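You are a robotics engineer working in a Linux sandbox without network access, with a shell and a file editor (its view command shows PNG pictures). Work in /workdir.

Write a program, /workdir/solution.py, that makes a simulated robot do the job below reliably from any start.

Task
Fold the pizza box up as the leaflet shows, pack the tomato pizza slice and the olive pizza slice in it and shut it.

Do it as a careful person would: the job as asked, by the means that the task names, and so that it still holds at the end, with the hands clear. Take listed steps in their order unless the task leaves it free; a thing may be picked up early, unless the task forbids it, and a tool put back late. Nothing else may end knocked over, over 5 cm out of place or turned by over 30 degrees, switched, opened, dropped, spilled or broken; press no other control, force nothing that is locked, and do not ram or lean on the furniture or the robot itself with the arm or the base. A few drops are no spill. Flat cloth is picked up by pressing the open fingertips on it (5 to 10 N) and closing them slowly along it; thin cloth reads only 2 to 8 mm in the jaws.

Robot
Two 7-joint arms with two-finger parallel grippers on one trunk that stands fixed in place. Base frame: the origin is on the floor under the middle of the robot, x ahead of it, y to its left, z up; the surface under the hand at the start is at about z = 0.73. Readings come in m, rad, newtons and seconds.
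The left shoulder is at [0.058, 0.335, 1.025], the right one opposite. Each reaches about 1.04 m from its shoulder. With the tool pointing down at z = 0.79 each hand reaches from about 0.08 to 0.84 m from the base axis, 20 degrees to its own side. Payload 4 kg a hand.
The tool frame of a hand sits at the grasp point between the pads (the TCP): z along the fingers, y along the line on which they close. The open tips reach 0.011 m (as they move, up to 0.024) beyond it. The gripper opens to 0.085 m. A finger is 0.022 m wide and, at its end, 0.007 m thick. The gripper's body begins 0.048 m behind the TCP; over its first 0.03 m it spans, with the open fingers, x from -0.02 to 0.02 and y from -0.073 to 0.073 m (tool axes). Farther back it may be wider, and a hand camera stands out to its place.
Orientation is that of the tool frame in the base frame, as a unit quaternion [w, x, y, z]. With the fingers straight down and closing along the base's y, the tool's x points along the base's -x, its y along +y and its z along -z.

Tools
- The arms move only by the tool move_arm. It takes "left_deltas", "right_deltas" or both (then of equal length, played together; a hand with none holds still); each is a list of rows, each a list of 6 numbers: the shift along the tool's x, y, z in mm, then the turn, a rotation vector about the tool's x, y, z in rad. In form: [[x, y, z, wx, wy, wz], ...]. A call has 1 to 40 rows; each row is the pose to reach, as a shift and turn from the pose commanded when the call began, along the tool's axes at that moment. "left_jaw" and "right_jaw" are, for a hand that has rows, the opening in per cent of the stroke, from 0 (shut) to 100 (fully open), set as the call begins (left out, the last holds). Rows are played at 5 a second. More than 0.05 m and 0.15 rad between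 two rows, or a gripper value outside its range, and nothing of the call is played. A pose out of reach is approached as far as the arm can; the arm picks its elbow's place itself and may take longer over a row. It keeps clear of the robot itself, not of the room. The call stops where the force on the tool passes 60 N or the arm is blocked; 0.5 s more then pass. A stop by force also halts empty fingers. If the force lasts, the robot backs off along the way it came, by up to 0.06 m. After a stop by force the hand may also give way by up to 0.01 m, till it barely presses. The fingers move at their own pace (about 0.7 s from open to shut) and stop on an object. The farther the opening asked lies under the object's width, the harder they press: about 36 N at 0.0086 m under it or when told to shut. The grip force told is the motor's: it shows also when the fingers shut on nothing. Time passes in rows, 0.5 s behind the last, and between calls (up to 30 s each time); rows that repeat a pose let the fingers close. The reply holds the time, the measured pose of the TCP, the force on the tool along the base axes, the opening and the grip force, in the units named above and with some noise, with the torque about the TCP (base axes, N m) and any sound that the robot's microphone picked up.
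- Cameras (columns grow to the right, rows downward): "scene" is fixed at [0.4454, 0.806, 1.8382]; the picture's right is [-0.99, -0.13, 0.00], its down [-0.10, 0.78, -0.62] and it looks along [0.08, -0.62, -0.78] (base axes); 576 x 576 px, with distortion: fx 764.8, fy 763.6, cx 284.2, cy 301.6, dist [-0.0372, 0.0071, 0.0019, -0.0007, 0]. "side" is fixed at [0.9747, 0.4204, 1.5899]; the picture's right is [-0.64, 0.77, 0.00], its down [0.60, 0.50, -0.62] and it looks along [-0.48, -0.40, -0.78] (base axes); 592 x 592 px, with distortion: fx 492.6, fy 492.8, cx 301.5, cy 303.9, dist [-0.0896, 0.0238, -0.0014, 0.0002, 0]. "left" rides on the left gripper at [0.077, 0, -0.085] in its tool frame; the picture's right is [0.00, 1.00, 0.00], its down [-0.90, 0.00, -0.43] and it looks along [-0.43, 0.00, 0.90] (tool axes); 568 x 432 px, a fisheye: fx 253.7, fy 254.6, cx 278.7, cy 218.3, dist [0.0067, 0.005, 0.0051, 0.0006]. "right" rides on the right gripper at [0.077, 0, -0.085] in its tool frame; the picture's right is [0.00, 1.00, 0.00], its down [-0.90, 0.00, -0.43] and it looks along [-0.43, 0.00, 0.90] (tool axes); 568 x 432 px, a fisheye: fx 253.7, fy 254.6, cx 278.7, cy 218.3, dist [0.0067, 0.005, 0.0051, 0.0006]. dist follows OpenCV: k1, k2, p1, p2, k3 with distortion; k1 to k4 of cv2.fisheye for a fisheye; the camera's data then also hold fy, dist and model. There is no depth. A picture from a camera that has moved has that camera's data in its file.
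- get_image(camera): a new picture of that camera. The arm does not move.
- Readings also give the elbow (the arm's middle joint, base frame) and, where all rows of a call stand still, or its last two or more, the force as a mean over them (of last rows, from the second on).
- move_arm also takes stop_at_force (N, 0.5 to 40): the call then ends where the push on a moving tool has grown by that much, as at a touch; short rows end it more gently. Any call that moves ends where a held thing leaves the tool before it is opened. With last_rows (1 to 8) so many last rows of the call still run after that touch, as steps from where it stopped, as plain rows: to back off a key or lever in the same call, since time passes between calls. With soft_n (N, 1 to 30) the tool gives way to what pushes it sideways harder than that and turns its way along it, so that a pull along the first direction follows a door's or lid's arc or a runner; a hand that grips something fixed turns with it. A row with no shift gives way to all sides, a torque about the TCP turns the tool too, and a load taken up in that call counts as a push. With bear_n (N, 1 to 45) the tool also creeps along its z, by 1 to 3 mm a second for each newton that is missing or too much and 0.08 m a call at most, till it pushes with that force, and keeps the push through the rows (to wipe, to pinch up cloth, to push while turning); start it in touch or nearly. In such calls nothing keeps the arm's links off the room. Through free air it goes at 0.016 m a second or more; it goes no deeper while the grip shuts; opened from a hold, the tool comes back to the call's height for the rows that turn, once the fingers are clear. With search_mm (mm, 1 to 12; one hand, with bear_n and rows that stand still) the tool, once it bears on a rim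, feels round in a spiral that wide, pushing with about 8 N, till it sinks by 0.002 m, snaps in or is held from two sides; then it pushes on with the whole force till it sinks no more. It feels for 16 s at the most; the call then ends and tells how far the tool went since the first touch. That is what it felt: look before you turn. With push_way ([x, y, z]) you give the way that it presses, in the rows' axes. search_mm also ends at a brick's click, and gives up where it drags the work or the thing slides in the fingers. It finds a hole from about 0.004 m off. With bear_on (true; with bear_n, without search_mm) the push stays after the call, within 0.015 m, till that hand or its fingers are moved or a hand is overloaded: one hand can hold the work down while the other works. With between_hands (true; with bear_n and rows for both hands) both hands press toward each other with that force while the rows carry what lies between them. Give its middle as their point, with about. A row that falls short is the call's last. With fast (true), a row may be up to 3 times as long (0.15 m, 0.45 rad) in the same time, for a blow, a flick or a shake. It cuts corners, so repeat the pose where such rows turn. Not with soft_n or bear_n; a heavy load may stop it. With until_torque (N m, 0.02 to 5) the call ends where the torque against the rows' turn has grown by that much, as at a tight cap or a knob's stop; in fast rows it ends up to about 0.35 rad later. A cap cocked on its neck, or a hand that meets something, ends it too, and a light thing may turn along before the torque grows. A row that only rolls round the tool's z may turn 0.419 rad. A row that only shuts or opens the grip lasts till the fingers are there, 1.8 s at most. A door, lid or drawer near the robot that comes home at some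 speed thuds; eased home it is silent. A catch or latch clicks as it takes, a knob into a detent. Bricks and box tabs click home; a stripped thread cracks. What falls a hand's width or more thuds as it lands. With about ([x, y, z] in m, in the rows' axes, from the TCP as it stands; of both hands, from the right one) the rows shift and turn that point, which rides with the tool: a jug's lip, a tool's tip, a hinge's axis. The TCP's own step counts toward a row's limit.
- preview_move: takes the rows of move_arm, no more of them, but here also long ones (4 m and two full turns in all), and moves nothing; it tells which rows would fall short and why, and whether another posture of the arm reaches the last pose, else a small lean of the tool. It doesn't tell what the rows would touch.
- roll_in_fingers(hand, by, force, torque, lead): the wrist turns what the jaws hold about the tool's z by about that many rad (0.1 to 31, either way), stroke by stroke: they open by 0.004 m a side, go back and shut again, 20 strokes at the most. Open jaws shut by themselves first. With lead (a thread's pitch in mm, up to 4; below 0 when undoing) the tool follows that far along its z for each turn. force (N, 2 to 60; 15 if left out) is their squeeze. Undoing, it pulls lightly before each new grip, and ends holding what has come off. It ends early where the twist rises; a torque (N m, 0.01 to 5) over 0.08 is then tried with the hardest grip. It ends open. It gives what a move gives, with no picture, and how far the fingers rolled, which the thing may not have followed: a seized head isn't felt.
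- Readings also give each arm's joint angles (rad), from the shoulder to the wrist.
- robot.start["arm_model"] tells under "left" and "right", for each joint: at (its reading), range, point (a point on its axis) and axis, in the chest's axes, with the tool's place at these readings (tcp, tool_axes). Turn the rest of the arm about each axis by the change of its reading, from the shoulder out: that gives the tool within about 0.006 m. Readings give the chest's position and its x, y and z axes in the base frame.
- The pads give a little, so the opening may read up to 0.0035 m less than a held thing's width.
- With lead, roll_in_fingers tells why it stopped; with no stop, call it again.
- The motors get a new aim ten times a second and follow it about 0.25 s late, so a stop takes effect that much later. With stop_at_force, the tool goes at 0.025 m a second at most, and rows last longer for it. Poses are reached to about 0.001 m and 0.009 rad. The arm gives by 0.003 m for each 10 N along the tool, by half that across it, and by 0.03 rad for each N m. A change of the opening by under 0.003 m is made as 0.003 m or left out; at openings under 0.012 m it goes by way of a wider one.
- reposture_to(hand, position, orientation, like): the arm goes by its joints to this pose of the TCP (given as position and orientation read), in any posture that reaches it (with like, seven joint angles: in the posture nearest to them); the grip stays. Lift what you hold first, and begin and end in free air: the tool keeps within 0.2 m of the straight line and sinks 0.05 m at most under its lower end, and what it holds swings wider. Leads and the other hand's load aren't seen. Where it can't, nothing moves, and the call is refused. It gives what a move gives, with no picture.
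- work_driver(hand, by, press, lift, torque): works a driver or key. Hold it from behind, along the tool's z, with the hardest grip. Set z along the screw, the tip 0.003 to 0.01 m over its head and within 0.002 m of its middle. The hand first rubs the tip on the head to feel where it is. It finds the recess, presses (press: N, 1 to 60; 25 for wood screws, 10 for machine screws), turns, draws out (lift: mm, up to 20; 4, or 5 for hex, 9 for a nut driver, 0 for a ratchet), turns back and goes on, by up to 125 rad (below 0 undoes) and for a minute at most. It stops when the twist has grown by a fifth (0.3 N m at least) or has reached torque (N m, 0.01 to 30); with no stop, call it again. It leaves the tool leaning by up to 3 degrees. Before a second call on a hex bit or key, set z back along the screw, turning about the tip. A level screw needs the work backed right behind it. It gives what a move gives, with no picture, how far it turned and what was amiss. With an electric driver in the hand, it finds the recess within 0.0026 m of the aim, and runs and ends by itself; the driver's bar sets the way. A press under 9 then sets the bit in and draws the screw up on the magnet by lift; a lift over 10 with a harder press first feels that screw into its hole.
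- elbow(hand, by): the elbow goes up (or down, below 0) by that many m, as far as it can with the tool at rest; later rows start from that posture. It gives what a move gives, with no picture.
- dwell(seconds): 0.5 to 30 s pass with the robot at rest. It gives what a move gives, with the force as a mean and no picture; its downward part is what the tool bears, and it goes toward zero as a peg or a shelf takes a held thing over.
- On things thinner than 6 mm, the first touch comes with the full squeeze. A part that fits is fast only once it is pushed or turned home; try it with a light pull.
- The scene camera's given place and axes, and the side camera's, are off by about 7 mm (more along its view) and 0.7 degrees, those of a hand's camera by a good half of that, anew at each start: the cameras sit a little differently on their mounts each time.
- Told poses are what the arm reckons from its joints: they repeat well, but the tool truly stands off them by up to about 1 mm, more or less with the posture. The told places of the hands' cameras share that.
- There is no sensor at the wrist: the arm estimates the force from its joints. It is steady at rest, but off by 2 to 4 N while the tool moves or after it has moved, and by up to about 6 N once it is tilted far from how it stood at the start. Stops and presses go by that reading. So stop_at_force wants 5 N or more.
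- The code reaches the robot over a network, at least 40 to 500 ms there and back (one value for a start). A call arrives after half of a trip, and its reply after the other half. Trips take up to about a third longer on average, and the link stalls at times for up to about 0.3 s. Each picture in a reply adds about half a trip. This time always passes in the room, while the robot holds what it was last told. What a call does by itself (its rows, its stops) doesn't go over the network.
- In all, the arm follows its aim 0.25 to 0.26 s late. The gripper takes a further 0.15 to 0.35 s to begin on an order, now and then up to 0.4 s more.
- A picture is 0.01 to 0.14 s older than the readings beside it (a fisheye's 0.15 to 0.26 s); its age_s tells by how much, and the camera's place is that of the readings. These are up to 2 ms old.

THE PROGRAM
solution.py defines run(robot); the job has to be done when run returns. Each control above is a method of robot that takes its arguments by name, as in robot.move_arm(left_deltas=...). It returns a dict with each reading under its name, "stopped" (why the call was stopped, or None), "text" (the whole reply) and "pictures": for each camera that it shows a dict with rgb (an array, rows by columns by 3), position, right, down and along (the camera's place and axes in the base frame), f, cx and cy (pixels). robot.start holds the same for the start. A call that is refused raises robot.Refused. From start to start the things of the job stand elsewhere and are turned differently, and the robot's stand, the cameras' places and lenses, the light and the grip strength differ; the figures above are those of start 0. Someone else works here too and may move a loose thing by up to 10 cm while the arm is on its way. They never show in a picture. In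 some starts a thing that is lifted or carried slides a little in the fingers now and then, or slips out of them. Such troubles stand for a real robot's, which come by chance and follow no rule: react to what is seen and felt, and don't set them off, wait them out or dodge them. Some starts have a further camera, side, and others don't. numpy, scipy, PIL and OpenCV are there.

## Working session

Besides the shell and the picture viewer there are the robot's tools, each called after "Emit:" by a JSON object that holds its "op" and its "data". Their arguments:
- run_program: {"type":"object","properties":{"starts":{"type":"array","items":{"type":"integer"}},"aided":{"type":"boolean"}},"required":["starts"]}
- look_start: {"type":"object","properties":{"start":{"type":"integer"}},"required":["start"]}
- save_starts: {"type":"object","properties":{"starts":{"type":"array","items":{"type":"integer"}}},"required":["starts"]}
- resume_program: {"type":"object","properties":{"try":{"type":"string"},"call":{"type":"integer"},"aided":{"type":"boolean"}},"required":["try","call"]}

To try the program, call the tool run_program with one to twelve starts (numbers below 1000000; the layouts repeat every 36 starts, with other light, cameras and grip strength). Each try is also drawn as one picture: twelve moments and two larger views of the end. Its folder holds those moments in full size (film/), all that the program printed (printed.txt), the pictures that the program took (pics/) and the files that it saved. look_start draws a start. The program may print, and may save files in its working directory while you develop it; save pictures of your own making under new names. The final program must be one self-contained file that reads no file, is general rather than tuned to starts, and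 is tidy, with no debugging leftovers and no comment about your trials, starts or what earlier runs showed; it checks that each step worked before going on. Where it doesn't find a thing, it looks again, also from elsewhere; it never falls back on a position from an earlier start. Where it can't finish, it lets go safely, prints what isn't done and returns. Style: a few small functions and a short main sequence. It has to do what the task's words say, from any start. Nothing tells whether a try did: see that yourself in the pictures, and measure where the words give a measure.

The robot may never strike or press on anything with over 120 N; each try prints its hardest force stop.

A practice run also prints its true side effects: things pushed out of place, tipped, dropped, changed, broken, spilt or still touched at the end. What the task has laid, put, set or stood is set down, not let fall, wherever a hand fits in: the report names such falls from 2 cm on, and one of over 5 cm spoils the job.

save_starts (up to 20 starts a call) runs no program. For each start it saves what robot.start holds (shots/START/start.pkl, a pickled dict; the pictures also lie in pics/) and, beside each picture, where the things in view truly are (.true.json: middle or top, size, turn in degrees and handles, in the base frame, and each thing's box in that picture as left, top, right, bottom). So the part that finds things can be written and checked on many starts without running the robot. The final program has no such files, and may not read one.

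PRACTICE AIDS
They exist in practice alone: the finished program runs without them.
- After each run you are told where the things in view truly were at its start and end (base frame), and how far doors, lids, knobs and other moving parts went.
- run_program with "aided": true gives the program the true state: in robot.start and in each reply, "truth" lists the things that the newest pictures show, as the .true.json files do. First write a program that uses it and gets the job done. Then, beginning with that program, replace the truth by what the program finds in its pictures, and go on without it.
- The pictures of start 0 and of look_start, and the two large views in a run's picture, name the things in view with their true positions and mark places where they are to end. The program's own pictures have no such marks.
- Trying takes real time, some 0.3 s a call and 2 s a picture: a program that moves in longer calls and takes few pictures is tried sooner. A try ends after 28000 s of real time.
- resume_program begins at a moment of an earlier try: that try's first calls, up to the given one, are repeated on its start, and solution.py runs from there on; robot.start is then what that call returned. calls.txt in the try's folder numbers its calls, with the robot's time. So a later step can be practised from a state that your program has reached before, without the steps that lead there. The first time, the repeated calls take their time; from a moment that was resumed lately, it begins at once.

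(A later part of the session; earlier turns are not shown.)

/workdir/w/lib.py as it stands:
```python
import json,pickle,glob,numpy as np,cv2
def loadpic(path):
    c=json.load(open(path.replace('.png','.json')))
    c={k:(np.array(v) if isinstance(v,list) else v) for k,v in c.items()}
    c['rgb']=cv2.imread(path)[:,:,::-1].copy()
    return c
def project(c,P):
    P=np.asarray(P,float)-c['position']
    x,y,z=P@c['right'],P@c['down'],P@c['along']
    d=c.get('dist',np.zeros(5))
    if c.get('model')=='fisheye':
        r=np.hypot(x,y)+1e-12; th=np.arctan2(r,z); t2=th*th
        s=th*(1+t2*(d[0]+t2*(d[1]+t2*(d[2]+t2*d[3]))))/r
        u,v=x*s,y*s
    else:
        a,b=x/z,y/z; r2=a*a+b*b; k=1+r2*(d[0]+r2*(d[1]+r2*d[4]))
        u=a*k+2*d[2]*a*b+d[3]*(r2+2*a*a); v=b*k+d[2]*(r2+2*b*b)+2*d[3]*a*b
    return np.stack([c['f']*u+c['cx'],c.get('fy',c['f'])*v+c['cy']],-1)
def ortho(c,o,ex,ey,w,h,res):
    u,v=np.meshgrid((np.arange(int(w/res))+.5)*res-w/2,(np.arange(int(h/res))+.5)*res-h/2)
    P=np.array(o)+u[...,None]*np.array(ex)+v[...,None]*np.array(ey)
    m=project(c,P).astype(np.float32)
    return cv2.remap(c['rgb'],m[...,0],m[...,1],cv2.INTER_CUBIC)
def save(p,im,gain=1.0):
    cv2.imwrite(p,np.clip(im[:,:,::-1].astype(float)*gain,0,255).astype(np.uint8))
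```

```bash
cd /workdir; cat p/f_steps.py
```

```text
# ---------------------------------------------------------------- moving the box

def near(place, goal):
    return np.all(abs(np.r_[place[:2] - goal[:2], wrap(place[2] - goal[2])]) < (8, 12, 3))


def drag(job, goal):
    """Slide the flat blank under two fingers so that its middle nears `goal`; the fingers slip, so go farther."""
    middle = apply(job.box, 85 * Y)
    way = 1.2 * np.r_[goal[:2] - middle[:2], wrap(goal[2] - job.place[2])]
    way /= max(1, np.linalg.norm(way[:2]) / 170, abs(way[2]) / 45)
    apart = min(135, 100 / max(abs(sin(job.place[2])), 0.1))

    def fingers(share, z):
        moved = shift(middle + share * np.r_[way[:2], 0]) @ turn(share * way[2] * Z)
        return {hand: finger(apply(moved, (0, side * apart, z)), 0, 12 * side) for hand, side in zip(HANDS, (1, -1))}
    job.arms.travel(fingers(0, 60), gap=0)
    job.arms.move(fingers(0, 10), 120)
    job.arms.move(fingers(0, -2.5), 40, pushing=True)
    stroke = [fingers(share, -2.5) for share in np.linspace(0.2, 1, 5)]
    job.arms.move({hand: [poses[hand] for poses in stroke] for hand in HANDS}, 50, pushing=True)


def lay_out(job):
    """Bring the blank square in front of the robot, clear of the table's edge and of the board."""
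    goal = np.array([max(job.edge + 175, 355), min(job.board - 260, -50), 180])
    for _ in range(14):
        if near(job.place, goal):
            return
        if abs(wrap(job.place[2] - 180)) < 50:
            drag(job, goal - (0, 85, 0))
        else:
            room = np.array([job.edge + 205, goal[1] - 200, 180])
            there = np.linalg.norm(apply(job.box, 85 * Y)[:2] - room[:2]) < 60
            drag(job, room if there else np.r_[room[:2], job.place[2]])
        job.look()
    raise Trouble("the blank does not slide into place")


def carry(job, margin):
    """Slide the tray by its front wall to beside the board, `margin` from the table's edge."""
    arms, goal = job.arms, np.array([max(job.edge, 185) + margin, min(job.board - 135, -10), 180])
    for _ in range(3):
        if near(job.place, goal):
            return
        arms.travel({"left": job.at((0, -92.3, 100), gap=40)}, gap=40)
        arms.move({"left": job.at((0, -92.3, 20), gap=40)}, 100)
        arms.move({"left": job.at((0, -92.3, 20), gap=6)}, gap=0, rest=6, pushing=True)
        if 4 < arms.gap("left") < 9:
            job.place = goal
            arms.move({"left": job.at((0, -92.3, 20), gap=6)}, 80, 17, pushing=True)
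        arms.grip("left", 30)
        job.look()
    raise Trouble("the tray does not slide into place")


# ---------------------------------------------------------------- folding

class Flap:
    """An upright finger that works on a flap; its inner tip goes to places (outward, up) from the hinge."""

    def __init__(self, job, hand, hinge, outward, length, camera):
        self.job, self.hand, self.hinge, self.outward = job, hand, np.array([*hinge, 0.0]), outward
        self.length, self.camera = length, camera

    def pose(self, out, up):
        return self.job.at(self.hinge + (out + 11) * self.outward + up * Z, self.camera)

    def go(self, places, speed=50):
        """Returns by how much the card holds the finger back at the last place."""
        arms, path = self.job.arms, [self.pose(*place) for place in places]
        arms.move({self.hand: path}, speed, pushing=True)
        return (arms.felt(self.hand) - path[-1])[:3, 3] @ self.job.box[:3, :3] @ self.outward

    def seat(self, up):
        """Set the finger on the table and push it 9 mm into the flap's edge, wherever that is felt."""
        self.go([(self.length + 7, up), (self.length + 7, 6)], 100)
        places = [(self.length + 7, -1.8)]
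        for _ in range(3):
            off = self.go(places + [(self.length - 9, -1.8)], 40) - 9
            self.hinge, places = self.hinge + off * self.outward, []
            if abs(off) < 1.3:
                return

    def rise(self, *angles):
        return self.go([(self.length * cos(a) - 9, 0.95 * self.length * sin(a) - 0.5) for a in angles])

    def loosen(self):
        """Take the flat flap's edge up by friction, and seat the finger at it anew."""
        for _ in range(4):
            self.seat(25)
            if self.rise(1, 2, 3.5, 5, 7.5, 10, 13, 16, 19, 22) > 3:
                break
        self.seat(20)

    def fold(self, angle, top):
        """Take the flap from its present angle over to `top`, since it springs back by some 60 degrees."""
        if angle < 20:
            self.loosen()
        else:
            self.go([(self.length + 7, 60), (self.length + 7, 4)], 100)
        self.rise(*(a for a in (2, 4, 7, 11, 15, 19, 23, 28, 34, 40) if angle < 20 or a > 10))
        radius = 0.8 * self.length
        arc = [(radius * cos(a) + sin(a), 0.75 + radius * sin(a) - cos(a)) for a in np.linspace(110, top, 4)]
        self.go([(1, 0.61 * self.length), *arc, *arc[-1:] * 8])
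        self.go([*arc[-2::-1], (20, radius), (24, 75)], 60)


def fold_side(job, side):
    worker, holder, s = ("left", "right", 1) if side == "near" else ("right", "left", -1)
    flap = Flap(job, worker, (91 * s, -40), s * X, 51.5, 90 + 90 * s)
    job.hold(holder, (-25 * s, -40 + 30 * s), 45 * s, worker, flap.pose(58, 110), flap.camera)
    flap.fold(job.angles[f"{side} side"], 154)


def fold_ear(job, side, end):
    """Sweep an ear of a standing side round to the inside."""
    s, t = 1 if side == "near" else -1, 1 if end == "back" else -1
    worker, holder, spot, lean = ("left", "right", (0, 50), 30) if t < 0 else \
        ("left", "right", (-30, 195), 30) if s > 0 else ("right", "left", (0, -55), -35)

    def sweep(places, speed, z=14):
        job.arms.move({worker: [job.at((s * x, t * y, z)) for x, y in places]}, speed, pushing=True)
    job.hold(holder, spot, lean, worker, job.at((s * 120, t * 130, 100)))
    sweep([(120, 130)], 120)
    sweep([(75, 134), (48, 120), (42, 90), (48, 66), *[(59, 59)] * 8], 50)
    sweep([(40, 58), (14, 58)], 60)


def raise_front(job):
    """Lift the front's three panels by their edge and push them against the ears."""
    inner = Flap(job, "left", (0, -149), -Y, 53.5, 90)
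    job.hold("right", (0, 50), 30, "left", inner.pose(60, 120))
    if job.angles["front wall"] < 20:
        inner.loosen()
    else:
        inner.go([(60, 100), (60, 4)], 100)
    front = Flap(job, "left", inner.hinge[:2] + (0, 54.4), -Y, 107.9, 90)
    front.rise(1, 2, 3.5, 5.5, 7.5, 10, 13, 16, 20, 24, 28, 33, 38, 44)
    arc = [(r * cos(a), r * sin(a)) for r, a in ((96, 54), (94, 72), (93, 84), (92, 96), (91, 108), (90, 118))]
    front.go(arc + arc[-1:] * 8)
    front.go([*arc[-2::-1], (65, 65), (90, 70), (95, 120)], 70)
    job.angles.update({"wall top": 20, "inner wall": 8})


def lock_front(job):
    """Roll the inner wall over the ears between open jaws, pinch its foot to the slots and press the tabs home."""
    arms, clicks = job.arms, job.arms.clicks

    def jaws(out, up, lean, gap=36):
        """The outer finger's tip lies `out` before the front wall's hinge."""
        return job.at((0, -94.6 - out + gap / 2 * cos(lean), up + gap / 2 * sin(lean)), lean=-lean, gap=gap)
    job.hold("right", (0, 50), 30, "left", jaws(110, 110, 50))
    arc = [jaws(80 * cos(a) + 27.6, 80 * sin(a) - 33, 50) for a in (45, 55, 65, 75, 85, 97, 110)]
    arms.move({"left": [jaws(105, 26, 50), arc[0]]}, 100, gap=36)
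    arms.move({"left": arc + [jaws(0, 42, 35), jaws(0, 42, 20), jaws(0, 40, 0), jaws(0, 27, 0)]}, 40, 20, pushing=True)
    for out, up, gap in ((1, 20, 26), (1, 6, 22)):
        arms.move({"left": jaws(out, up, 0, gap)}, 30, gap=gap, rest=2, pushing=True)
    arms.move({"left": jaws(1, 8, 0, 10)}, 30, gap=0, rest=6, pushing=True)
    arms.grip("left", 24)
    arms.lift(["left"], 75, 100)
    arms.move({"left": [job.at((0, -92, 75)), job.at((0, -92, 57))]}, 30, gap=0)
    arms.bear("left")
    if arms.clicks == clicks:
        raise Trouble("the tabs have not clicked")
    job.angles.update({"wall top": 90, "inner wall": 90})


def fold_flap(job, top):
    flap = Flap(job, "right", (0, 328.2), Y, 44.5, 270)
    job.hold("left", (0, 210), -45, "right", flap.pose(52, 110))
    flap.fold(job.angles["flap"], top)


def lid_arc(angle):
    """Where the flap's hinge is when back wall and lid swing up together."""
    return BACK_HINGE * Y + 234 * (cos(angle) * Y + sin(angle) * Z)


def pinch(job, hand, pose):
    job.arms.move({hand: pose}, gap=0, rest=6, pushing=True)
    if not 0.8 < job.arms.gap(hand) < 4:
        raise Trouble("the flap is not in the jaws")


def raise_back(job):
    """Stand the back wall and lid up by the flap, then lay them back to fold the wings against the table."""
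    arms = job.arms
    carry(job, 165)
    if job.angles["flap"] < 60:
        fold_flap(job, 140)
        job.look(["flap"])
    job.hold("left", (0, -5), -25, "right", job.at(lid_arc(0) + 100 * Z, gap=56))
    swing = [job.at(lid_arc(a) + 10 * Z, gap=1.5) for a in (0, 5, 10, 20, 30, 40, 50, 60, 70, 80, 88)]
    arms.move({"right": swing[0]}, 100, gap=56)
    pinch(job, "right", swing[0])
    arms.move({"right": swing + swing[-1:] * 8}, 100, pushing=True)
    held = arms.gap("right") > 0.8
    if held:
        arms.move({"right": swing[::-1]}, 100, pushing=True)
    arms.grip("right", 85)
    if not held:
        raise Trouble("the lid has slipped")


def fold_wing(job, side):
    carry(job, 165 if side == "near" else 115)
    worker, holder, spot, lean, s = ("left", "right", (-25, 280), 40, 1) if side == "near" else \
        ("right", "left", (0, 210), -45, -1)
    flap = Flap(job, worker, (87.3 * s, 245), s * X, 43.7, 180)
    job.hold(holder, spot, lean, worker, flap.pose(51, 110))
    flap.fold(job.angles[f"{side} wing"], 160)


# ---------------------------------------------------------------- packing and shutting

SLOTS = (53, -22)


def slices_seen(job, spot, half=240):
    """The slices around a spot of the table, seen from above by the left hand."""
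    job.arms.lift(["left"])
    job.arms.travel({"left": finger((spot[0] - 40, spot[1], TABLE + 190), 0)}, gap=0)
    return find_slices(job.view("left"), spot, half)


def in_tray(job, piece):
    """The slice's Y in the tray, or None if it does not lie wholly inside."""
    corners = apply(np.linalg.inv(job.box) @ on_table(*piece.place), SLICE)
    return corners[:, 1].mean() if np.all(abs(corners[:, :2]) < (86, 91)) else None


def pick(job, piece):
    """Look at the slice once more from close by, feel for what it lies on and take it gently by its sides."""
    arms = job.arms

    def over(z, gap, back=0):
        return on_table(*piece.place[:2], wrap(piece.place[2], 215, 180)) @ finger((-back, 0, z), 0, gap=gap)
    for _ in range(3):
        arms.travel({"left": over(110, 0, 40)})
        aimed = piece.place
        seen = find_slices(job.view("left"), aimed[:2], 210)
        if not seen:
            raise Trouble("the slice is not seen")
        piece = min(seen, key=lambda other: abs(other.redness - piece.redness))
        if np.linalg.norm(piece.place[:2] - aimed[:2]) < 15:
            break
    arms.travel({"left": over(100, 70)}, gap=70)
    arms.move({"left": over(36, 70)}, 100)
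    arms.move({"left": over(-3, 70)}, 20, stop_at_force=7)
    floor = (arms.felt("left") - over(0, 70))[2, 3]
    if floor > 19:
        raise Trouble("a finger has met the slice")
    arms.move({"left": over(floor + 3, 50)}, 40)
    arms.grip("left", 49, 6)
    arms.lift(["left"], 70, 70)


def put(job, y):
    arms = job.arms
    arms.travel({"left": job.at((0, y, 68), gap=50)}, speed=120)
    if arms.reading["left_grasp_force"] < 0.7:
        raise Trouble("the slice is not in the jaws")
    arms.move({"left": job.at((0, y, 5), gap=50)}, 60, pushing=True)
    arms.grip("left", 58)
    arms.lift(["left"], 80, 100)


def pack(job):
    """Put the slices in the tray, the redder one first, until both are seen lying there."""
    x, y = job.place[:2]
    spots = [(x + 90, job.board + 100), (x + 20, y + 130), (x + 190, job.board + 170), (x + 20, job.board + 200)]
    for _ in range(6):
        packed = [y for piece in slices_seen(job, job.place[:2]) if (y := in_tray(job, piece)) is not None]
        if len(packed) == 2:
            return
        for spot in spots:
            loose = [piece for piece in slices_seen(job, spot) if in_tray(job, piece) is None]
            if len(loose) >= 2 - len(packed):
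                break
        if not loose:
            break
        pick(job, max(loose, key=lambda piece: piece.redness))
        put(job, max(SLOTS, key=lambda slot: abs(slot - packed[0])) if packed else SLOTS[0])
    raise Trouble("a slice is not in the tray")


def behind_lid(job, fold, along, lean, clear=0, wall=90):
    """A finger's pose that bears on the lid's outside, `along` from its hinge, with the lid folded by `fold`."""
    up, out = (0, cos(wall + fold), sin(wall + fold)), (0, sin(wall + fold), -cos(wall + fold))
    hinge = (0, BACK_HINGE + WALL * cos(wall), 0.75 + WALL * sin(wall))
    return job.at(hinge + along * np.array(up) + (1 + clear) * np.array(out), 90, lean) @ shift(11 * X)


def before_front(job, y, z, lean=70):
    return job.at((0, y, z), 90, -lean)


def stand_lid(job):
    """Swing the lid up by its flap with the left hand and hand it over to the right one's finger."""
    arms = job.arms

    def on_flap(angle, off=18):
        tilt = 112 + 0.15 * angle
        return job.at(lid_arc(angle) + off * (cos(tilt) * Y + sin(tilt) * Z), lean=90 - tilt, gap=1.5)
    arms.travel({"left": on_flap(0, 90), "right": job.at((0, 430, 200), 90, 20)})
    arms.move({"left": on_flap(0)}, 100, gap=36)
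    pinch(job, "left", on_flap(0))
    arms.move({"left": [on_flap(a) for a in (5, 10, 20, 30, 40, 50, 60, 70, 78, 85)]}, 100, pushing=True)
    if arms.gap("left") < 0.8:
        raise Trouble("the lid has slipped")
    arms.move({"right": [behind_lid(job, 0, 70, 45, clear, 85) for clear in (70, 12, 1)]}, 120, pushing=True)
    arms.grip("left", 50, 3)
    arms.move({"left": on_flap(85, 80)})


def shut(job):
    """Fold the lid over against a finger at the front, tuck the flap in and press the lid home."""
    arms = job.arms
    stand_lid(job)
    arms.travel({"left": before_front(job, -130, 220, 50)}, gap=0)
    arms.move({"left": [before_front(job, y, 38, 60) for y in (-135, -101)]}, 150, pushing=True)
    folding = ((0, 45, 40), (15, 40, 35), (30, 40, 28), (45, 42, 20), (58, 70, 12), (66, 100, 6), (70, 120, 0))
    arms.move({"right": [behind_lid(job, *step) for step in folding]}, 40, 25, pushing=True)
    arms.move({"left": [before_front(job, -130, 45, 62), before_front(job, -130, 115)]}, 100, pushing=True)
    arms.move({"left": [before_front(job, y, -15 - y) for y in (-105, -95, -84)]}, 35, pushing=True)
    arms.move({"left": before_front(job, -87.5, 66.5), "right": behind_lid(job, 80, 135, 0)}, 30, pushing=True)
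    arms.move({"left": before_front(job, -125, 75)}, 60, pushing=True)
    pressing = [behind_lid(job, *step) for step in ((85, 150, 0), (89, 155, 0), (91.5, 158, 0))]
    arms.move({"right": pressing + pressing[-1:] * 8}, 25, pushing=True, stop_at_force=15)
    arms.lift(["right"], 110, 50)


# ---------------------------------------------------------------- the job

Step = namedtuple("Step", "name action wanted")
STEPS = [
    Step("laying out the blank", lay_out, {}),
    *(Step(f"the {side} side", partial(fold_side, side=side), {f"{side} side": 72}) for side in ("near", "far")),
    *(Step(f"the {side} {end} ear", partial(fold_ear, side=side, end=end), {f"{side} {end} ear": 62})
      for side, end in (("far", "back"), ("near", "back"), ("near", "front"), ("far", "front"))),
    Step("the front wall", raise_front, {"front wall": 35}),
    Step("the inner wall", lock_front, {"front wall": 80}),
    Step("the back wall", raise_back, {"flap": 0}),
    *(Step(f"the {side} wing", partial(fold_wing, side=side), {f"{side} wing": 82}) for side in ("near", "far")),
    Step("the flap", partial(fold_flap, top=165), {"flap": 80}),
    Step("packing the slices", pack, {}),
    Step("shutting the lid", shut, {"back wall": 75, "lid": 84}),
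]


def attempt(job, step):
    """Do a step and look whether its hinges stand as wanted; three tries."""
    for _ in range(3):
        try:
            step.action(job)
            worked = True
        except Trouble as trouble:
            print(f"{step.name}: {trouble}")
            worked = False
        if step.wanted or not worked:
            job.look(step.wanted)
        if worked and all(job.angles[name] >= least for name, least in step.wanted.items()):
            return
    raise Trouble(f"{step.name} did not work")


def run(robot):
    job = Job(robot)
    try:
        survey(job)
        for step in STEPS:
            attempt(job, step)
    except (Trouble, robot.Refused) as trouble:
        print(f"Not done: {trouble}")
```

```bash
cd /workdir; cat w/mk.py w/dbg.py w/lay.py
```

```text
"""mk.py [final] | [first last [run call]]: build solution.py"""
import sys,glob,pickle,numpy as np
src=''.join(open(f).read() for f in sorted(glob.glob('/workdir/p/*.py')))
a=sys.argv[1:]
if a!=['final']:
    first,last=(int(a[0]),int(a[1])) if a else (0,99); st=None; base=0
    if len(a)>2:
        base=int(a[3]); st=pickle.load(open(glob.glob(f'/workdir/runs/{a[2]}*/state_{base}.pkl')[0],'rb'))
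    np.set_printoptions(precision=5,linewidth=10**6)
    src+='\nfrom numpy import array\nFIRST,LAST_STEP,BASE,STATE=%d,%d,%d,%r\n'%(first,last,base,st)+open('/workdir/w/dbg.py').read()
open('/workdir/solution.py','w').write(src); compile(src,'s','exec')


# ================================================================ practice harness (not part of the final program)
import builtins, pickle, traceback, time as _time
np.set_printoptions(precision=1, suppress=True, linewidth=220)
def print(*a):
    with open('log.txt', 'a') as f: builtins.print(*a, file=f)
SHORT = {'near side': 'right side', 'far side': 'left side', 'near wing': 'right lid wing', 'far wing': 'left lid wing', 'flap': 'lid flap',
         **{f'{a} {e} ear': f'{b} {e} ear' for a, b in (('near', 'right'), ('far', 'left')) for e in ('front', 'back')}}
abbr = lambda n: ''.join(w[0] if i < len(n.split()) - 1 else w[:4] for i, w in enumerate(n.split()))
class Spy:
    def __init__(s, robot):
        s.r, s.start, s.Refused, s.n, s.T, s.t, s.seen, s.fresh = robot, robot.start, robot.Refused, BASE, {}, 0, {}, set()
        s.note(robot.start)
    def note(s, r):
        t = r.get('truth')
        if t:
            for x in (t['things'] if isinstance(t, dict) else t): s.T[x['name']] = x; s.fresh.add(x['name'])
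        s.t = r.get('t', s.t)
    def angle(s, n): return s.T.get('pizza box ' + SHORT.get(n, n), {}).get('now')
    def changes(s):
        o = []
        for n in PANELS:
            a = s.angle(n)
            if a is not None and abs(a - s.seen.get(n, 0)) > 2.5: s.seen[n] = a; o.append('%s=%.0f' % (abbr(n), a))
        for n, t in s.T.items():
            if n in ('pizza box', 'tomato pizza slice', 'olive pizza slice', 'serving board', 'pizza box leaflet'):
                k = np.r_[np.array(t['centre']) * 1000, t['yaw'] % 360, t['tilt']]
                if n not in s.seen or abs(k - s.seen[n]).max() > 2.5: s.seen[n] = k; o.append('%s%s' % (n.split()[0 if 'slice' in n else -1], k.round().astype(int).tolist()))
        return ' '.join(o)
    def __getattr__(s, name):
        def call(**kw):
            r = getattr(s.r, name)(**kw); s.n += 1; s.note(r)
            if name != 'get_image':
                extra = [l[:170] for l in r['text'].split('\n') if l and not l.startswith(('stopped: no', 'stopped: None', 't:', 'left_', 'right_', 'chest', 'left joints', 'right joints'))]
                who = [f.name for f in traceback.extract_stack()[:-1] if f.name not in ('play', 'move', 'run', 'attempt', '<module>', '_run', 'run_steps')][-2:]
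                hs = [h for h in HANDS if h + '_deltas' in kw] or [kw.get('hand', 'left')]
                print('%s%d t%.0f %s' % ('!' if extra else ' ', s.n, s.t, '.'.join(who)), *['%s F%s w%.0f/%.1f j7=%.1f' % (h[0], np.round(r[h + '_contact_force']).astype(int).tolist(), r[h + '_gripper_width'] * 1000, r[h + '_grasp_force'], r[h + '_joint angles'][6]) for h in hs], s.changes(), extra or '')
            return r
        return call
    def place(s):
        P = []; Q = []
        for n, q in ((' left side', (-91, 0)), (' right side', (91, 0)), (' front wall', (0, -94.6)), (' back wall', (0, 94.7)), (' lid flap', None), ('', (0, 0))):
            t = s.T.get('pizza box' + n)
            if t and q and 'pizza box' + n in s.fresh: P.append(t['pivot' if n else 'centre'][:2]); Q.append(q)
        if len(P) < 3: return None
        P = np.array(P) @ [1000, 1000j]; Q = np.array(Q) @ [1, 1j]
        r = ((P - P.mean()) * np.conj(Q - Q.mean())).sum(); r /= abs(r); c = P.mean() - r * Q.mean()
        return np.array([c.real, c.imag, np.degrees(np.angle(r)) % 360])
_see, _fit, _attempt, _survey, _find = Job.see, fit_box, attempt, survey, find_slices
LAST = {}
def fit_box(*a, **k):
    r = _fit(*a, **k); LAST['q'] = '%d/%d' % ((r[3] < 2).sum(), len(r[3])); return r
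def state(job): return dict(place=job.place, angles=job.angles, mounts=job.mounts, whites=job.whites, edge=job.edge, board=job.board)
def report(job, tag, hinges=()):
    spy = job.robot; tr = spy.place()
    err = None if tr is None else np.r_[job.place[:2] - tr[:2], wrap(job.place[2] - tr[2])]
    off = ['%s %.0f/%.0f' % (abbr(n), a, spy.angle(n)) for n, a in job.angles.items() if spy.angle(n) is not None and (n in hinges or abs(a - spy.angle(n)) > 14 and 'ear' not in n)]
    print('%s%d %s' % ('*' if err is not None and abs(err).max() > 2.5 else '-', spy.n, tag), job.place, 'err', err, LAST.get('q'), *off, spy.changes())
def see(job, hands, hinges=(), **k):
    spy = job.robot; spy.fresh.clear(); before = pickle.loads(pickle.dumps(state(job))); n = spy.n
    try: return _see(job, hands, hinges, **k)
    finally:
        report(job, 'see ' + ''.join(h[0] for h in hands), hinges)
        LOG.append(dict(n=n, hands=list(hands), hinges=list(hinges), before=before, truth=spy.place(), angles={a: spy.angle(a) for a in PANELS})); pickle.dump(LOG, open('sees.pkl', 'wb'))
Job.see = see; LOG = []
def find_slices(*a):
    r = _find(*a); print('-  slices', [(p.place.round().tolist(), round(float(p.redness), 2)) for p in r]); return r
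def attempt(job, step):
    print('#STEP', step.name, 'call', job.robot.n, 't%.0f' % job.robot.t); pickle.dump(state(job), open('state_%d.pkl' % job.robot.n, 'wb'))
    _attempt(job, step)
def survey(job):
    if STATE:
        job.__dict__.update(STATE); return
    _survey(job); report(job, 'survey'); print('-  edge', job.edge, 'board', job.board, job.mounts)
_run = run
def run(robot):
    spy = Spy(robot); STEPS[:] = STEPS[FIRST:LAST_STEP]
    try: _run(spy)
    except Exception: print('!CRASH', traceback.format_exc())
    print('#END call', spy.n, 't%.0f' % spy.t, {abbr(n): round(spy.angle(n)) for n in PANELS if spy.angle(n) is not None})
import sys,json,glob; sys.path.insert(0,'w')
from lib import *
OUT=[(0,-202.5),(86,-202.5),(91,-147),(91,-149),(132,-149),(143,-129),(143,129),(132,149),(87.3,150),(131,200),(131,305),(87.3,322),(82,328),(71,372),(0,372)]
OUT=np.array(OUT+[(-x,y) for x,y in OUT[::-1]])/1000
def truth(s):
    T={}
    for f in glob.glob(f'shots/{s}/pics/*.true.json'):
        t=json.load(open(f))
        for x in (t['things'] if isinstance(t,dict) else t): T[x['name']]=x
    return T
def R2(a): a=np.radians(a); return np.array([[np.cos(a),-np.sin(a)],[np.sin(a),np.cos(a)]])
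if __name__=='__main__':
  tiles=[]
  for s in range(36):
    T=truth(s); c=loadpic(f'shots/{s}/pics/000_side.png')
    res=0.005; o=np.array([0.55,-0.2,0.73])
    im=np.ascontiguousarray(np.clip(ortho(c,o,[0,-1,0],[-1,0,0],1.4,0.9,res)*1.6,0,255).astype(np.uint8)[:,:,::-1])
    px=lambda P:np.int32(np.c_[(-(P[:,1]-o[1])+0.7)/res,(-(P[:,0]-o[0])+0.45)/res])
    b=T['pizza box']; cv2.polylines(im,[px(OUT@R2(b['yaw']).T+b['centre'][:2])],True,(0,0,255))
    txt=f"{s} box {b['centre'][:2]} {b['yaw']}"
    for n,t in T.items():
        if 'size' in t and 'centre' in t and n!='pizza box':
            q=np.array([[1,1],[1,-1],[-1,-1],[-1,1]])*np.array(t['size'][:2])/2@R2(t['yaw']).T+t['centre'][:2]
            cv2.polylines(im,[px(q)],True,(255,0,0))
            if n=='pizza box leaflet': k=q[np.argsort(q@R2(t['yaw'])[:,1]*np.sign(R2(t['yaw'])[0,1]))[:2]]; txt+=f" leaf {k[np.argsort(k[:,1])].round(2).tolist()}"
            if n=='serving board': txt+=f" board {t['centre'][:2]} ymin {q[:,1].min():.3f}"
    for x in (0.2,0.4,0.6,0.8): cv2.polylines(im,[px(np.array([[x,0.5],[x,0.46]]))],False,(0,255,0))
    cv2.polylines(im,[px(np.array([[0.1,0],[0.16,0]]))],False,(0,255,0))
    cv2.putText(im,str(s),(3,14),0,0.5,(0,255,255)); tiles.append(im); print(txt)
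  cv2.imwrite('w/a.png',np.vstack([np.hstack(tiles[i:i+6]) for i in range(0,36,6)]))
```

```bash
cd /workdir; cat runs/042_start64/log.txt | cut -c1-220; echo; grep -v '^ ' runs/042_start55/log.txt | cut -c1-220 | head -50; ls runs/042_start55
```

```text
 1 t2 survey.survey l F[1, -1, 1] w0/20.0 j7=2.4 r F[2, 2, -2] w0/21.6 j7=-2.4 box[401, -299, 731, 187, 0] tomato[401, 97, 750, 55, 0] olive[473, 50, 750, 60, 0] leaflet[724, -328, 863, 257, 0] board[437, 73, 736, 327, 0
 2 t3 survey.reposture l F[0, 0, 0] w0/19.7 j7=2.7  
 3 t5 survey.reposture r F[1, 2, 1] w0/21.9 j7=-2.7  
 6 t16 survey.reposture l F[2, 1, 0] w0/19.6 j7=-0.6  
 7 t24 survey.reposture r F[2, 2, -1] w0/22.4 j7=-0.2  
-  slices [([401.0, 95.0, 55.0], 1.47), ([474.0, 48.0, 60.0], 1.27)]
-  slices [([401.0, 96.0, 55.0], 1.43), ([473.0, 48.0, 60.0], 1.26)]
-9 survey [ 400.8 -298.8  187.3] err [-0.2 -0.2  0. ] 681/681 
-  edge 226.0 board -41.67121320206935 {'left': array([ 3.8,  3.1,  1. , -0.6, -0.4,  0.3]), 'right': array([ 4.8,  0.5,  1.1, -0.1, -0.2, -0.3])}
#STEP laying out the blank call 9 t24
 10 t29 drag.travel l F[1, 0, 0] w0/20.0 j7=-0.9 r F[1, 4, -1] w0/21.5 j7=0.9  
 11 t31 lay_out.drag l F[2, 1, 0] w0/19.5 j7=-0.9 r F[1, 1, 0] w0/21.9 j7=1.0  
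 12 t32 lay_out.drag l F[0, 3, 8] w0/20.0 j7=-0.9 r F[1, 3, 8] w0/21.9 j7=1.0  
 13 t33 lay_out.drag l F[-1, 2, 6] w0/20.5 j7=-0.9 r F[6, 1, 5] w0/22.0 j7=1.1 box[400, -303, 731, 184, 0] 
 14 t34 look.lift l F[1, 0, -1] w0/19.4 j7=-0.9 r F[0, 2, -2] w0/21.7 j7=1.0  
 15 t36 look.travel l F[0, -1, 1] w0/19.8 j7=-1.0 r F[4, 1, 0] w0/21.9 j7=0.6  
-17 see lr [ 398.7 -302.9  183.7] err [-1.3 -0.1  0. ] 343/383 
 18 t38 drag.travel l F[1, 0, -1] w0/19.8 j7=-0.9 r F[2, 4, 0] w0/21.5 j7=0.9  
 19 t39 lay_out.drag l F[2, 1, 0] w0/20.0 j7=-0.9 r F[1, 1, 2] w0/21.5 j7=1.0  
 20 t40 lay_out.drag l F[1, 3, 7] w0/19.6 j7=-0.9 r F[-1, 1, 7] w0/21.9 j7=1.0  
 21 t42 lay_out.drag l F[-3, 2, 8] w0/19.7 j7=-0.9 r F[7, 3, 6] w0/21.8 j7=1.0  
 22 t43 look.lift l F[1, 2, 0] w0/19.7 j7=-0.9 r F[2, 1, -2] w0/21.6 j7=0.9  
 23 t44 look.travel l F[1, 0, 0] w0/19.4 j7=-1.0 r F[3, 1, -2] w0/22.1 j7=0.6  
-25 see lr [ 399.9 -303.8  182.3] err [-0.6 -0.5  0.1] 382/384 
#STEP the near side call 25 t44
 26 t46 hold.travel l F[2, -1, 0] w0/19.5 j7=-1.3 r F[0, 1, 0] w0/21.5 j7=1.1  
-27 see l [ 399.6 -305.2  182.1] err [-0.8 -2.  -0.2] 102/102 
 28 t48 fold_side.hold r F[2, 0, 2] w0/21.7 j7=1.2  
 29 t50 hold.bear r F[-2, -2, 31] w0/21.1 j7=1.2  
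 30 t51 seat.go l F[0, 0, 2] w0/19.7 j7=-1.3  
 31 t52 seat.go l F[-8, 0, 5] w0/16.8 j7=-1.3  
 32 t55 rise.go l F[1, 1, 0] w0/19.4 j7=-1.3  
 33 t56 seat.go l F[0, 1, 0] w0/19.3 j7=-1.3  
 34 t58 seat.go l F[-9, 0, 4] w0/17.1 j7=-1.3  
 35 t60 rise.go l F[-8, 0, 0] w0/17.6 j7=-1.3 nside=20 
 36 t61 seat.go l F[3, 1, 1] w0/19.2 j7=-1.3 nside=4 
 37 t63 seat.go l F[-7, 2, 4] w0/16.8 j7=-1.3  
 38 t65 rise.go l F[-6, 1, 4] w0/17.0 j7=-1.3 nside=45 
 39 t70 fold.go l F[-4, 2, 6] w0/17.1 j7=-1.2 nside=148 nbear=-25 nfear=-25 
 40 t73 fold.go l F[2, 0, 0] w0/19.4 j7=-1.3 nside=80 nbear=-8 nfear=-8 
 41 t74 look.lift l F[2, 1, 0] w0/19.7 j7=-1.3 r F[2, 0, -1] w0/21.8 j7=1.1  
 42 t76 look.travel l F[1, 1, 1] w0/19.8 j7=-1.0 r F[4, 2, -1] w0/21.8 j7=0.6  
-44 see lr [ 402.6 -304.   181.8] err [ 0.6 -1.3 -0.1] 336/372 nside 80/80 
#STEP the far side call 44 t76
 45 t82 hold.travel l F[2, 0, -1] w0/19.8 j7=1.4 r F[2, 0, -1] w0/21.6 j7=2.7  
-46 see r [ 402.  -302.9  181.9] err [-0.  -0.1  0.1] 97/97 
 47 t85 fold_side.hold l F[2, 2, 0] w0/19.7 j7=1.5  
 48 t86 hold.bear l F[-2, 12, 29] w0/19.7 j7=1.5 box[403, -305, 731, 182, 0] 
 49 t89 seat.go r F[0, 1, 0] w0/21.7 j7=2.6  
 50 t90 seat.go r F[14, 0, 0] w0/16.6 j7=2.6  
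 51 t92 rise.go r F[14, 1, 0] w0/17.1 j7=2.6 fside=24 
 52 t94 seat.go r F[2, 1, -1] w0/22.0 j7=2.6 fside=6 
 53 t95 seat.go r F[12, 2, 0] w0/16.7 j7=2.6  
 54 t98 rise.go r F[8, 2, 4] w0/16.6 j7=2.6 fside=48 
 55 t102 fold.go r F[7, 1, 6] w0/16.5 j7=2.5 fside=149 fbear=-25 ffear=-26 
 56 t104 fold.go r F[2, 1, -2] w0/21.6 j7=2.6 fside=80 fbear=-8 ffear=-8 
 57 t105 look.lift l F[1, 0, 0] w0/19.7 j7=1.4 r F[3, 0, -1] w0/21.8 j7=2.7  
 58 t112 look.travel l F[1, 0, 2] w0/19.4 j7=-1.1 r F[2, 2, -2] w0/21.3 j7=0.6  
-60 see lr [ 400.7 -306.9  181.3] err [-0.3 -1.3 -0.1] 301/336 fside 79/80 
#END call 60 t112 {'fwall': 0, 'wtop': 0, 'iwall': 0, 'bwall': 0, 'lid': 0, 'flap': 0, 'nside': 79, 'nwing': 0, 'nbear': -8, 'nfear': -8, 'fside': 80, 'fwing': 0, 'fbear': -8, 'ffear': -8}

-  slices [([480.0, 151.0, 127.0], 1.53), ([412.0, 97.0, 132.0], 1.25)]
-  slices [([479.0, 151.0, 127.0], 1.5), ([412.0, 97.0, 132.0], 1.2)]
-9 survey [ 418.1 -125.2  164.9] err [ 1.1 -0.2  0.2] 737/748 
-  edge 178.0 board 10.614582924077439 {'left': array([ 0.8,  3.3, -0.6,  0.1, -0.2, -0.1]), 'right': array([-0.8,  0.9, -1.9, -0.2,  0. ,  0.3])}
#STEP laying out the blank call 9 t25
-17 see lr [ 378.7 -233.8  170.6] err [ 0.5 -1.   0. ] 348/352 
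-25 see lr [ 375.8 -241.8  172.9] err [0.7 0.1 0.2] 358/363 
-33 see lr [ 375.7 -244.8  173.6] err [ 1.1 -0.8 -0. ] 362/372 
-41 see lr [ 375.5 -245.3  173.9] err [ 0.6 -0.4  0. ] 361/369 
-49 see lr [ 375.4 -245.3  174. ] err [ 0.5 -0.2 -0.1] 354/364 
-57 see lr [ 375.5 -245.6  174. ] err [ 0.7 -0.   0.1] 358/365 
-65 see lr [ 375.7 -246.2  174. ] err [ 0.8 -0.6  0.1] 361/372 
-73 see lr [ 375.6 -245.8  174.1] err [0.7 0.1 0.2] 365/372 
-81 see lr [ 375.7 -246.2  174. ] err [ 0.8 -0.3  0.2] 356/368 
-89 see lr [ 375.2 -245.3  174.1] err [0.4 0.6 0.2] 356/363 
-97 see lr [ 375.7 -246.   174.1] err [ 0.8 -0.1  0.2] 360/367 
-105 see lr [ 375.7 -245.5  174.1] err [0.8 0.5 0.1] 368/376 
-113 see lr [ 375.5 -246.2  174.1] err [ 0.6 -0.1  0.1] 357/367 
-121 see lr [ 375.6 -246.1  174.1] err [ 0.7 -0.   0.1] 360/367 
laying out the blank: the blank does not slide into place
-125 see lr [ 375.7 -246.   174.1] err [0.8 0.  0.1] 348/364 
-133 see lr [ 375.6 -246.2  174.1] err [ 0.7 -0.1  0.1] 357/372 
-141 see lr [ 375.9 -246.   174.1] err [1.1 0.1 0.1] 362/371 
-149 see lr [ 375.8 -246.5  174.1] err [ 1.  -0.4  0.1] 355/370 
-157 see lr [ 375.7 -245.9  174.1] err [ 1.1  0.1 -0.1] 358/369 
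-165 see lr [ 375.9 -246.3  174.1] err [ 1.2 -0.3 -0.1] 345/359 
-173 see lr [ 375.7 -246.1  174.1] err [ 1.1 -0.1 -0.1] 359/369 
-181 see lr [ 375.8 -246.1  174.2] err [ 1.2 -0.1 -0.1] 361/374 
-189 see lr [ 375.8 -246.4  174.1] err [ 1.2 -0.4 -0.1] 352/362 
-197 see lr [ 375.8 -246.3  174.1] err [ 1.2 -0.3 -0.1] 356/366 
-205 see lr [ 375.5 -246.3  174.2] err [ 0.9 -0.3 -0.1] 352/365 
-213 see lr [ 375.6 -246.5  174.1] err [ 0.9 -0.5 -0.1] 364/373 
-221 see lr [ 375.6 -246.5  174.2] err [ 0.9 -0.5 -0.1] 351/370 
-229 see lr [ 375.5 -246.3  174.1] err [ 0.8 -0.3 -0.1] 354/366 
-237 see lr [ 375.7 -246.6  174.2] err [ 1.  -0.6 -0.1] 348/370 
laying out the blank: the blank does not slide into place
-241 see lr [ 375.6 -246.7  174.2] err [ 0.9 -0.7 -0.1] 352/371 
-249 see lr [ 375.4 -245.9  174.2] err [ 0.8  0.1 -0.1] 357/366 
-257 see lr [ 375.5 -246.7  174.2] err [ 0.9 -0.7 -0.1] 351/369 
-265 see lr [ 375.8 -246.8  174.2] err [ 1.2 -0.8 -0.1] 348/368 
-273 see lr [ 375.6 -246.8  174.2] err [ 1.  -0.8 -0.1] 362/370 
-281 see lr [ 375.6 -246.7  174.2] err [ 1.  -0.7 -0.1] 349/361 
-289 see lr [ 375.4 -246.6  174.2] err [ 0.8 -0.6 -0.1] 350/369 
-297 see lr [ 375.6 -246.7  174.2] err [ 0.9 -0.7 -0.1] 356/372 
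-305 see lr [ 375.6 -246.6  174.2] err [ 1.  -0.6 -0.1] 364/372 
-313 see lr [ 375.5 -246.3  174.2] err [ 0.9 -0.3 -0.1] 360/367 
-321 see lr [ 375.1 -246.3  174.2] err [ 0.5 -0.3 -0. ] 338/368 
-329 see lr [ 375.7 -246.5  174.2] err [ 1.  -0.5 -0. ] 365/373 
-337 see lr [ 375.8 -246.6  174.2] err [ 1.2 -0.6 -0.1] 344/360 
-345 see lr [ 375.7 -246.7  174.2] err [ 1.1 -0.7 -0.1] 357/368 
calls.txt
film
film.png
log.txt
pics
printed.txt
sees.pkl
solution.py
state_9.pkl
```

```bash
cd /workdir; grep -v '^ ' runs/042_start63/log.txt | cut -c1-220; grep -v '^ ' runs/042_start89/log.txt | cut -c1-220; python3 w/lay.py | cut -c1-200
```

```text
-  slices [([411.0, 229.0, -1.0], 1.41), ([410.0, 315.0, 3.0], 1.22)]
-  slices [([410.0, 229.0, -1.0], 1.31), ([409.0, 316.0, 3.0], 1.18)]
-9 survey [ 492.4 -161.7   38.6] err [-0.6 -1.3 -0.1] 584/603 
-  edge 276.0 board 178.91333682844723 {'left': array([ 0.5,  2.5, -8.3,  0.4,  0.2, -0. ]), 'right': array([ 0.7, -1.1, -3.7, -0.1, -0.5,  0.3])}
#STEP laying out the blank call 9 t24
-17 see lr [ 521.4 -295.8   37.9] err [-1.  -1.6 -0.2] 313/315 
-25 see lr [ 544.9 -288.5   55.3] err [-0.7 -1.4 -0. ] 295/295 
-33 see lr [ 578.  -252.3   83.4] err [-0.8 -1.9 -0.1] 242/243 
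-41 see lr [ 582.  -224.5  106.8] err [-0.4 -1.7 -0.2] 267/267 
-49 see lr [ 539.6 -204.2  139.8] err [-0.6 -1.3  0.1] 291/291 
-57 see lr [457.  -80.8 176.3] err [-1.  -1.7  0. ] 299/301 
-65 see lr [455.5 -80.6 177.5] err [-1.5 -1.2 -0.1] 369/369 
#STEP the near side call 65 t114
-67 see l [454.8 -81.  177.5] err [-2.2 -1.6 -0.2] 108/108 
-82 see lr [460.7 -81.6 176.8] err [-1.  -1.3  0.1] 351/375 nside 80/79 
#STEP the far side call 82 t145
-84 see r [461.1 -80.  176.8] err [-0.7  0.2  0. ] 105/105 
-98 see lr [458.7 -82.7 175.7] err [-1.3 -1.7  0.1] 303/340 fside 78/80 
#END call 98 t183 {'fwall': 0, 'wtop': 0, 'iwall': 0, 'bwall': 0, 'lid': 0, 'flap': 0, 'nside': 79, 'nwing': 0, 'nbear': -6, 'nfear': -6, 'fside': 80, 'fwing': 0, 'fbear': -7, 'ffear': -7}
-  slices [([584.0, 357.0, 5.0], 1.46), ([593.0, 271.0, 10.0], 1.24)]
-  slices [([584.0, 356.0, 5.0], 1.41), ([593.0, 270.0, 9.0], 1.18)]
-9 survey [572.6 -18.4 206.9] err [ 0.6 -0.2 -0.2] 681/698 
-  edge 326.0 board 211.88862096052802 {'left': array([-2. , -2.7, -1.4, -0.3, -0. ,  0.3]), 'right': array([ 2. , -4.2,  2.3, -0.5,  0.2,  0.1])}
#STEP laying out the blank call 9 t24
-17 see lr [502.4 -61.  187.9] err [ 0.2 -0.5 -0.3] 343/350 
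-25 see lr [501.8 -52.7 184.1] err [ 0.8 -0.4 -0.1] 381/393 
-33 see lr [501.2 -51.2 182.8] err [0.5 0.1 0. ] 387/396 
#STEP the near side call 33 t58
*35 see l [504.4 -52.6 182.6] err [ 3.8 -1.2 -0.2] 94/98 
-50 see lr [505.5 -51.7 182.1] err [ 0.8 -1.  -0.1] 349/367 nside 80/80 
#STEP the far side call 50 t86
*52 see r [502.1 -52.4 182.2] err [-2.7 -1.8 -0. ] 101/101 
-70 see lr [502.  -54.7 180. ] err [ 0.8 -1.1 -0.3] 298/335 fside 79/79 
#END call 70 t128 {'fwall': 0, 'wtop': 0, 'iwall': 0, 'bwall': 0, 'lid': 0, 'flap': 0, 'nside': 80, 'nwing': 0, 'nbear': -8, 'nfear': -8, 'fside': 79, 'fwing': 0, 'fbear': -6, 'ffear': -6}
0 box [0.588, -0.156] 171.0 board [0.548, 0.232] ymin 0.137
1 box [0.456, -0.075] 167.0 board [0.526, 0.261] ymin 0.153
2 box [0.49, -0.229] -175.0 leaf [[0.65, -0.49], [0.64, -0.07]] board [0.508, 0.179] ymin 0.073
3 box [0.426, 0.0] -153.0
4 box [0.367, -0.083] 180.0 board [0.355, 0.27] ymin 0.161 leaf [[0.71, -0.35], [0.58, 0.05]]
5 box [0.574, -0.226] 163.0 board [0.471, 0.149] ymin 0.050
6 box [0.46, -0.281] -173.0 board [0.588, 0.081] ymin -0.032
7 box [0.388, -0.208] -180.0 leaf [[0.58, -0.43], [0.55, -0.01]] board [0.362, 0.2] ymin 0.100
8 box [0.452, -0.217] -171.0 board [0.513, 0.187] ymin 0.079
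9 box [0.397, -0.149] 167.0 board [0.464, 0.181] ymin 0.078 leaf [[0.58, -0.44], [0.71, -0.04]]
10 box [0.345, -0.012] -175.0 leaf [[0.67, -0.27], [0.66, 0.15]]
11 box [0.522, -0.071] -178.0 board [0.596, 0.238] ymin 0.142
12 box [0.569, -0.233] -162.0 board [0.566, 0.135] ymin 0.019
13 box [0.372, -0.153] -157.0 leaf [[0.61, -0.4], [0.61, 0.02]] board [0.452, 0.265] ymin 0.148
14 box [0.41, -0.141] -160.0 board [0.456, 0.133] ymin 0.038 leaf [[0.64, -0.34], [0.61, 0.08]]
15 box [0.495, -0.1] 147.0 board [0.423, 0.23] ymin 0.133
16 box [0.449, -0.179] 156.0 leaf [[0.59, -0.36], [0.72, 0.04]] board [0.414, 0.256] ymin 0.139
17 box [0.572, -0.018] -153.0 board [0.587, 0.31] ymin 0.217
18 box [0.484, -0.226] 178.0 board [0.583, 0.136] ymin 0.023
19 box [0.417, -0.125] 165.0 leaf [[0.61, -0.35], [0.58, 0.07]] board [0.445, 0.122] ymin 0.006
20 box [0.457, -0.154] 170.0 board [0.466, 0.203] ymin 0.086 leaf [[0.75, -0.43], [0.66, -0.02]]
21 box [0.476, -0.28] 179.0 board [0.589, 0.13] ymin 0.027
22 box [0.333, -0.035] 179.0 leaf [[0.63, -0.28], [0.54, 0.13]] board [0.349, 0.254] ymin 0.147
23 box [0.405, -0.162] 168.0 board [0.493, 0.203] ymin 0.091
24 box [0.458, -0.316] -165.0 board [0.514, 0.073] ymin -0.033
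25 box [0.386, -0.205] -164.0 leaf [[0.64, -0.51], [0.57, -0.1]] board [0.359, 0.147] ymin 0.042
26 box [0.379, -0.247] -174.0 leaf [[0.58, -0.34], [0.73, 0.06]] board [0.394, 0.2] ymin 0.091
27 box [0.493, -0.16] 39.0 board [0.411, 0.273] ymin 0.187
28 box [0.401, -0.299] -173.0 leaf [[0.58, -0.51], [0.68, -0.1]] board [0.437, 0.073] ymin -0.040
29 box [0.467, -0.044] -152.0 board [0.472, 0.301] ymin 0.209
30 box [0.436, -0.1] 164.0 board [0.482, 0.207] ymin 0.094 leaf [[0.69, -0.45], [0.68, -0.03]]
31 box [0.398, -0.076] 176.0 board [0.341, 0.241] ymin 0.139
32 box [0.389, -0.164] -147.0 board [0.436, 0.222] ymin 0.131 leaf [[0.67, -0.33], [0.75, 0.08]]
33 box [0.503, -0.197] 161.0 board [0.489, 0.207] ymin 0.092 leaf [[0.74, -0.32], [0.67, 0.09]]
34 box [0.387, -0.286] 178.0 board [0.403, 0.111] ymin -0.000 leaf [[0.62, -0.38], [0.65, 0.04]]
35 box [0.39, -0.193] 162.0 leaf [[0.59, -0.42], [0.59, 0.0]] board [0.458, 0.195] ymin 0.082
```

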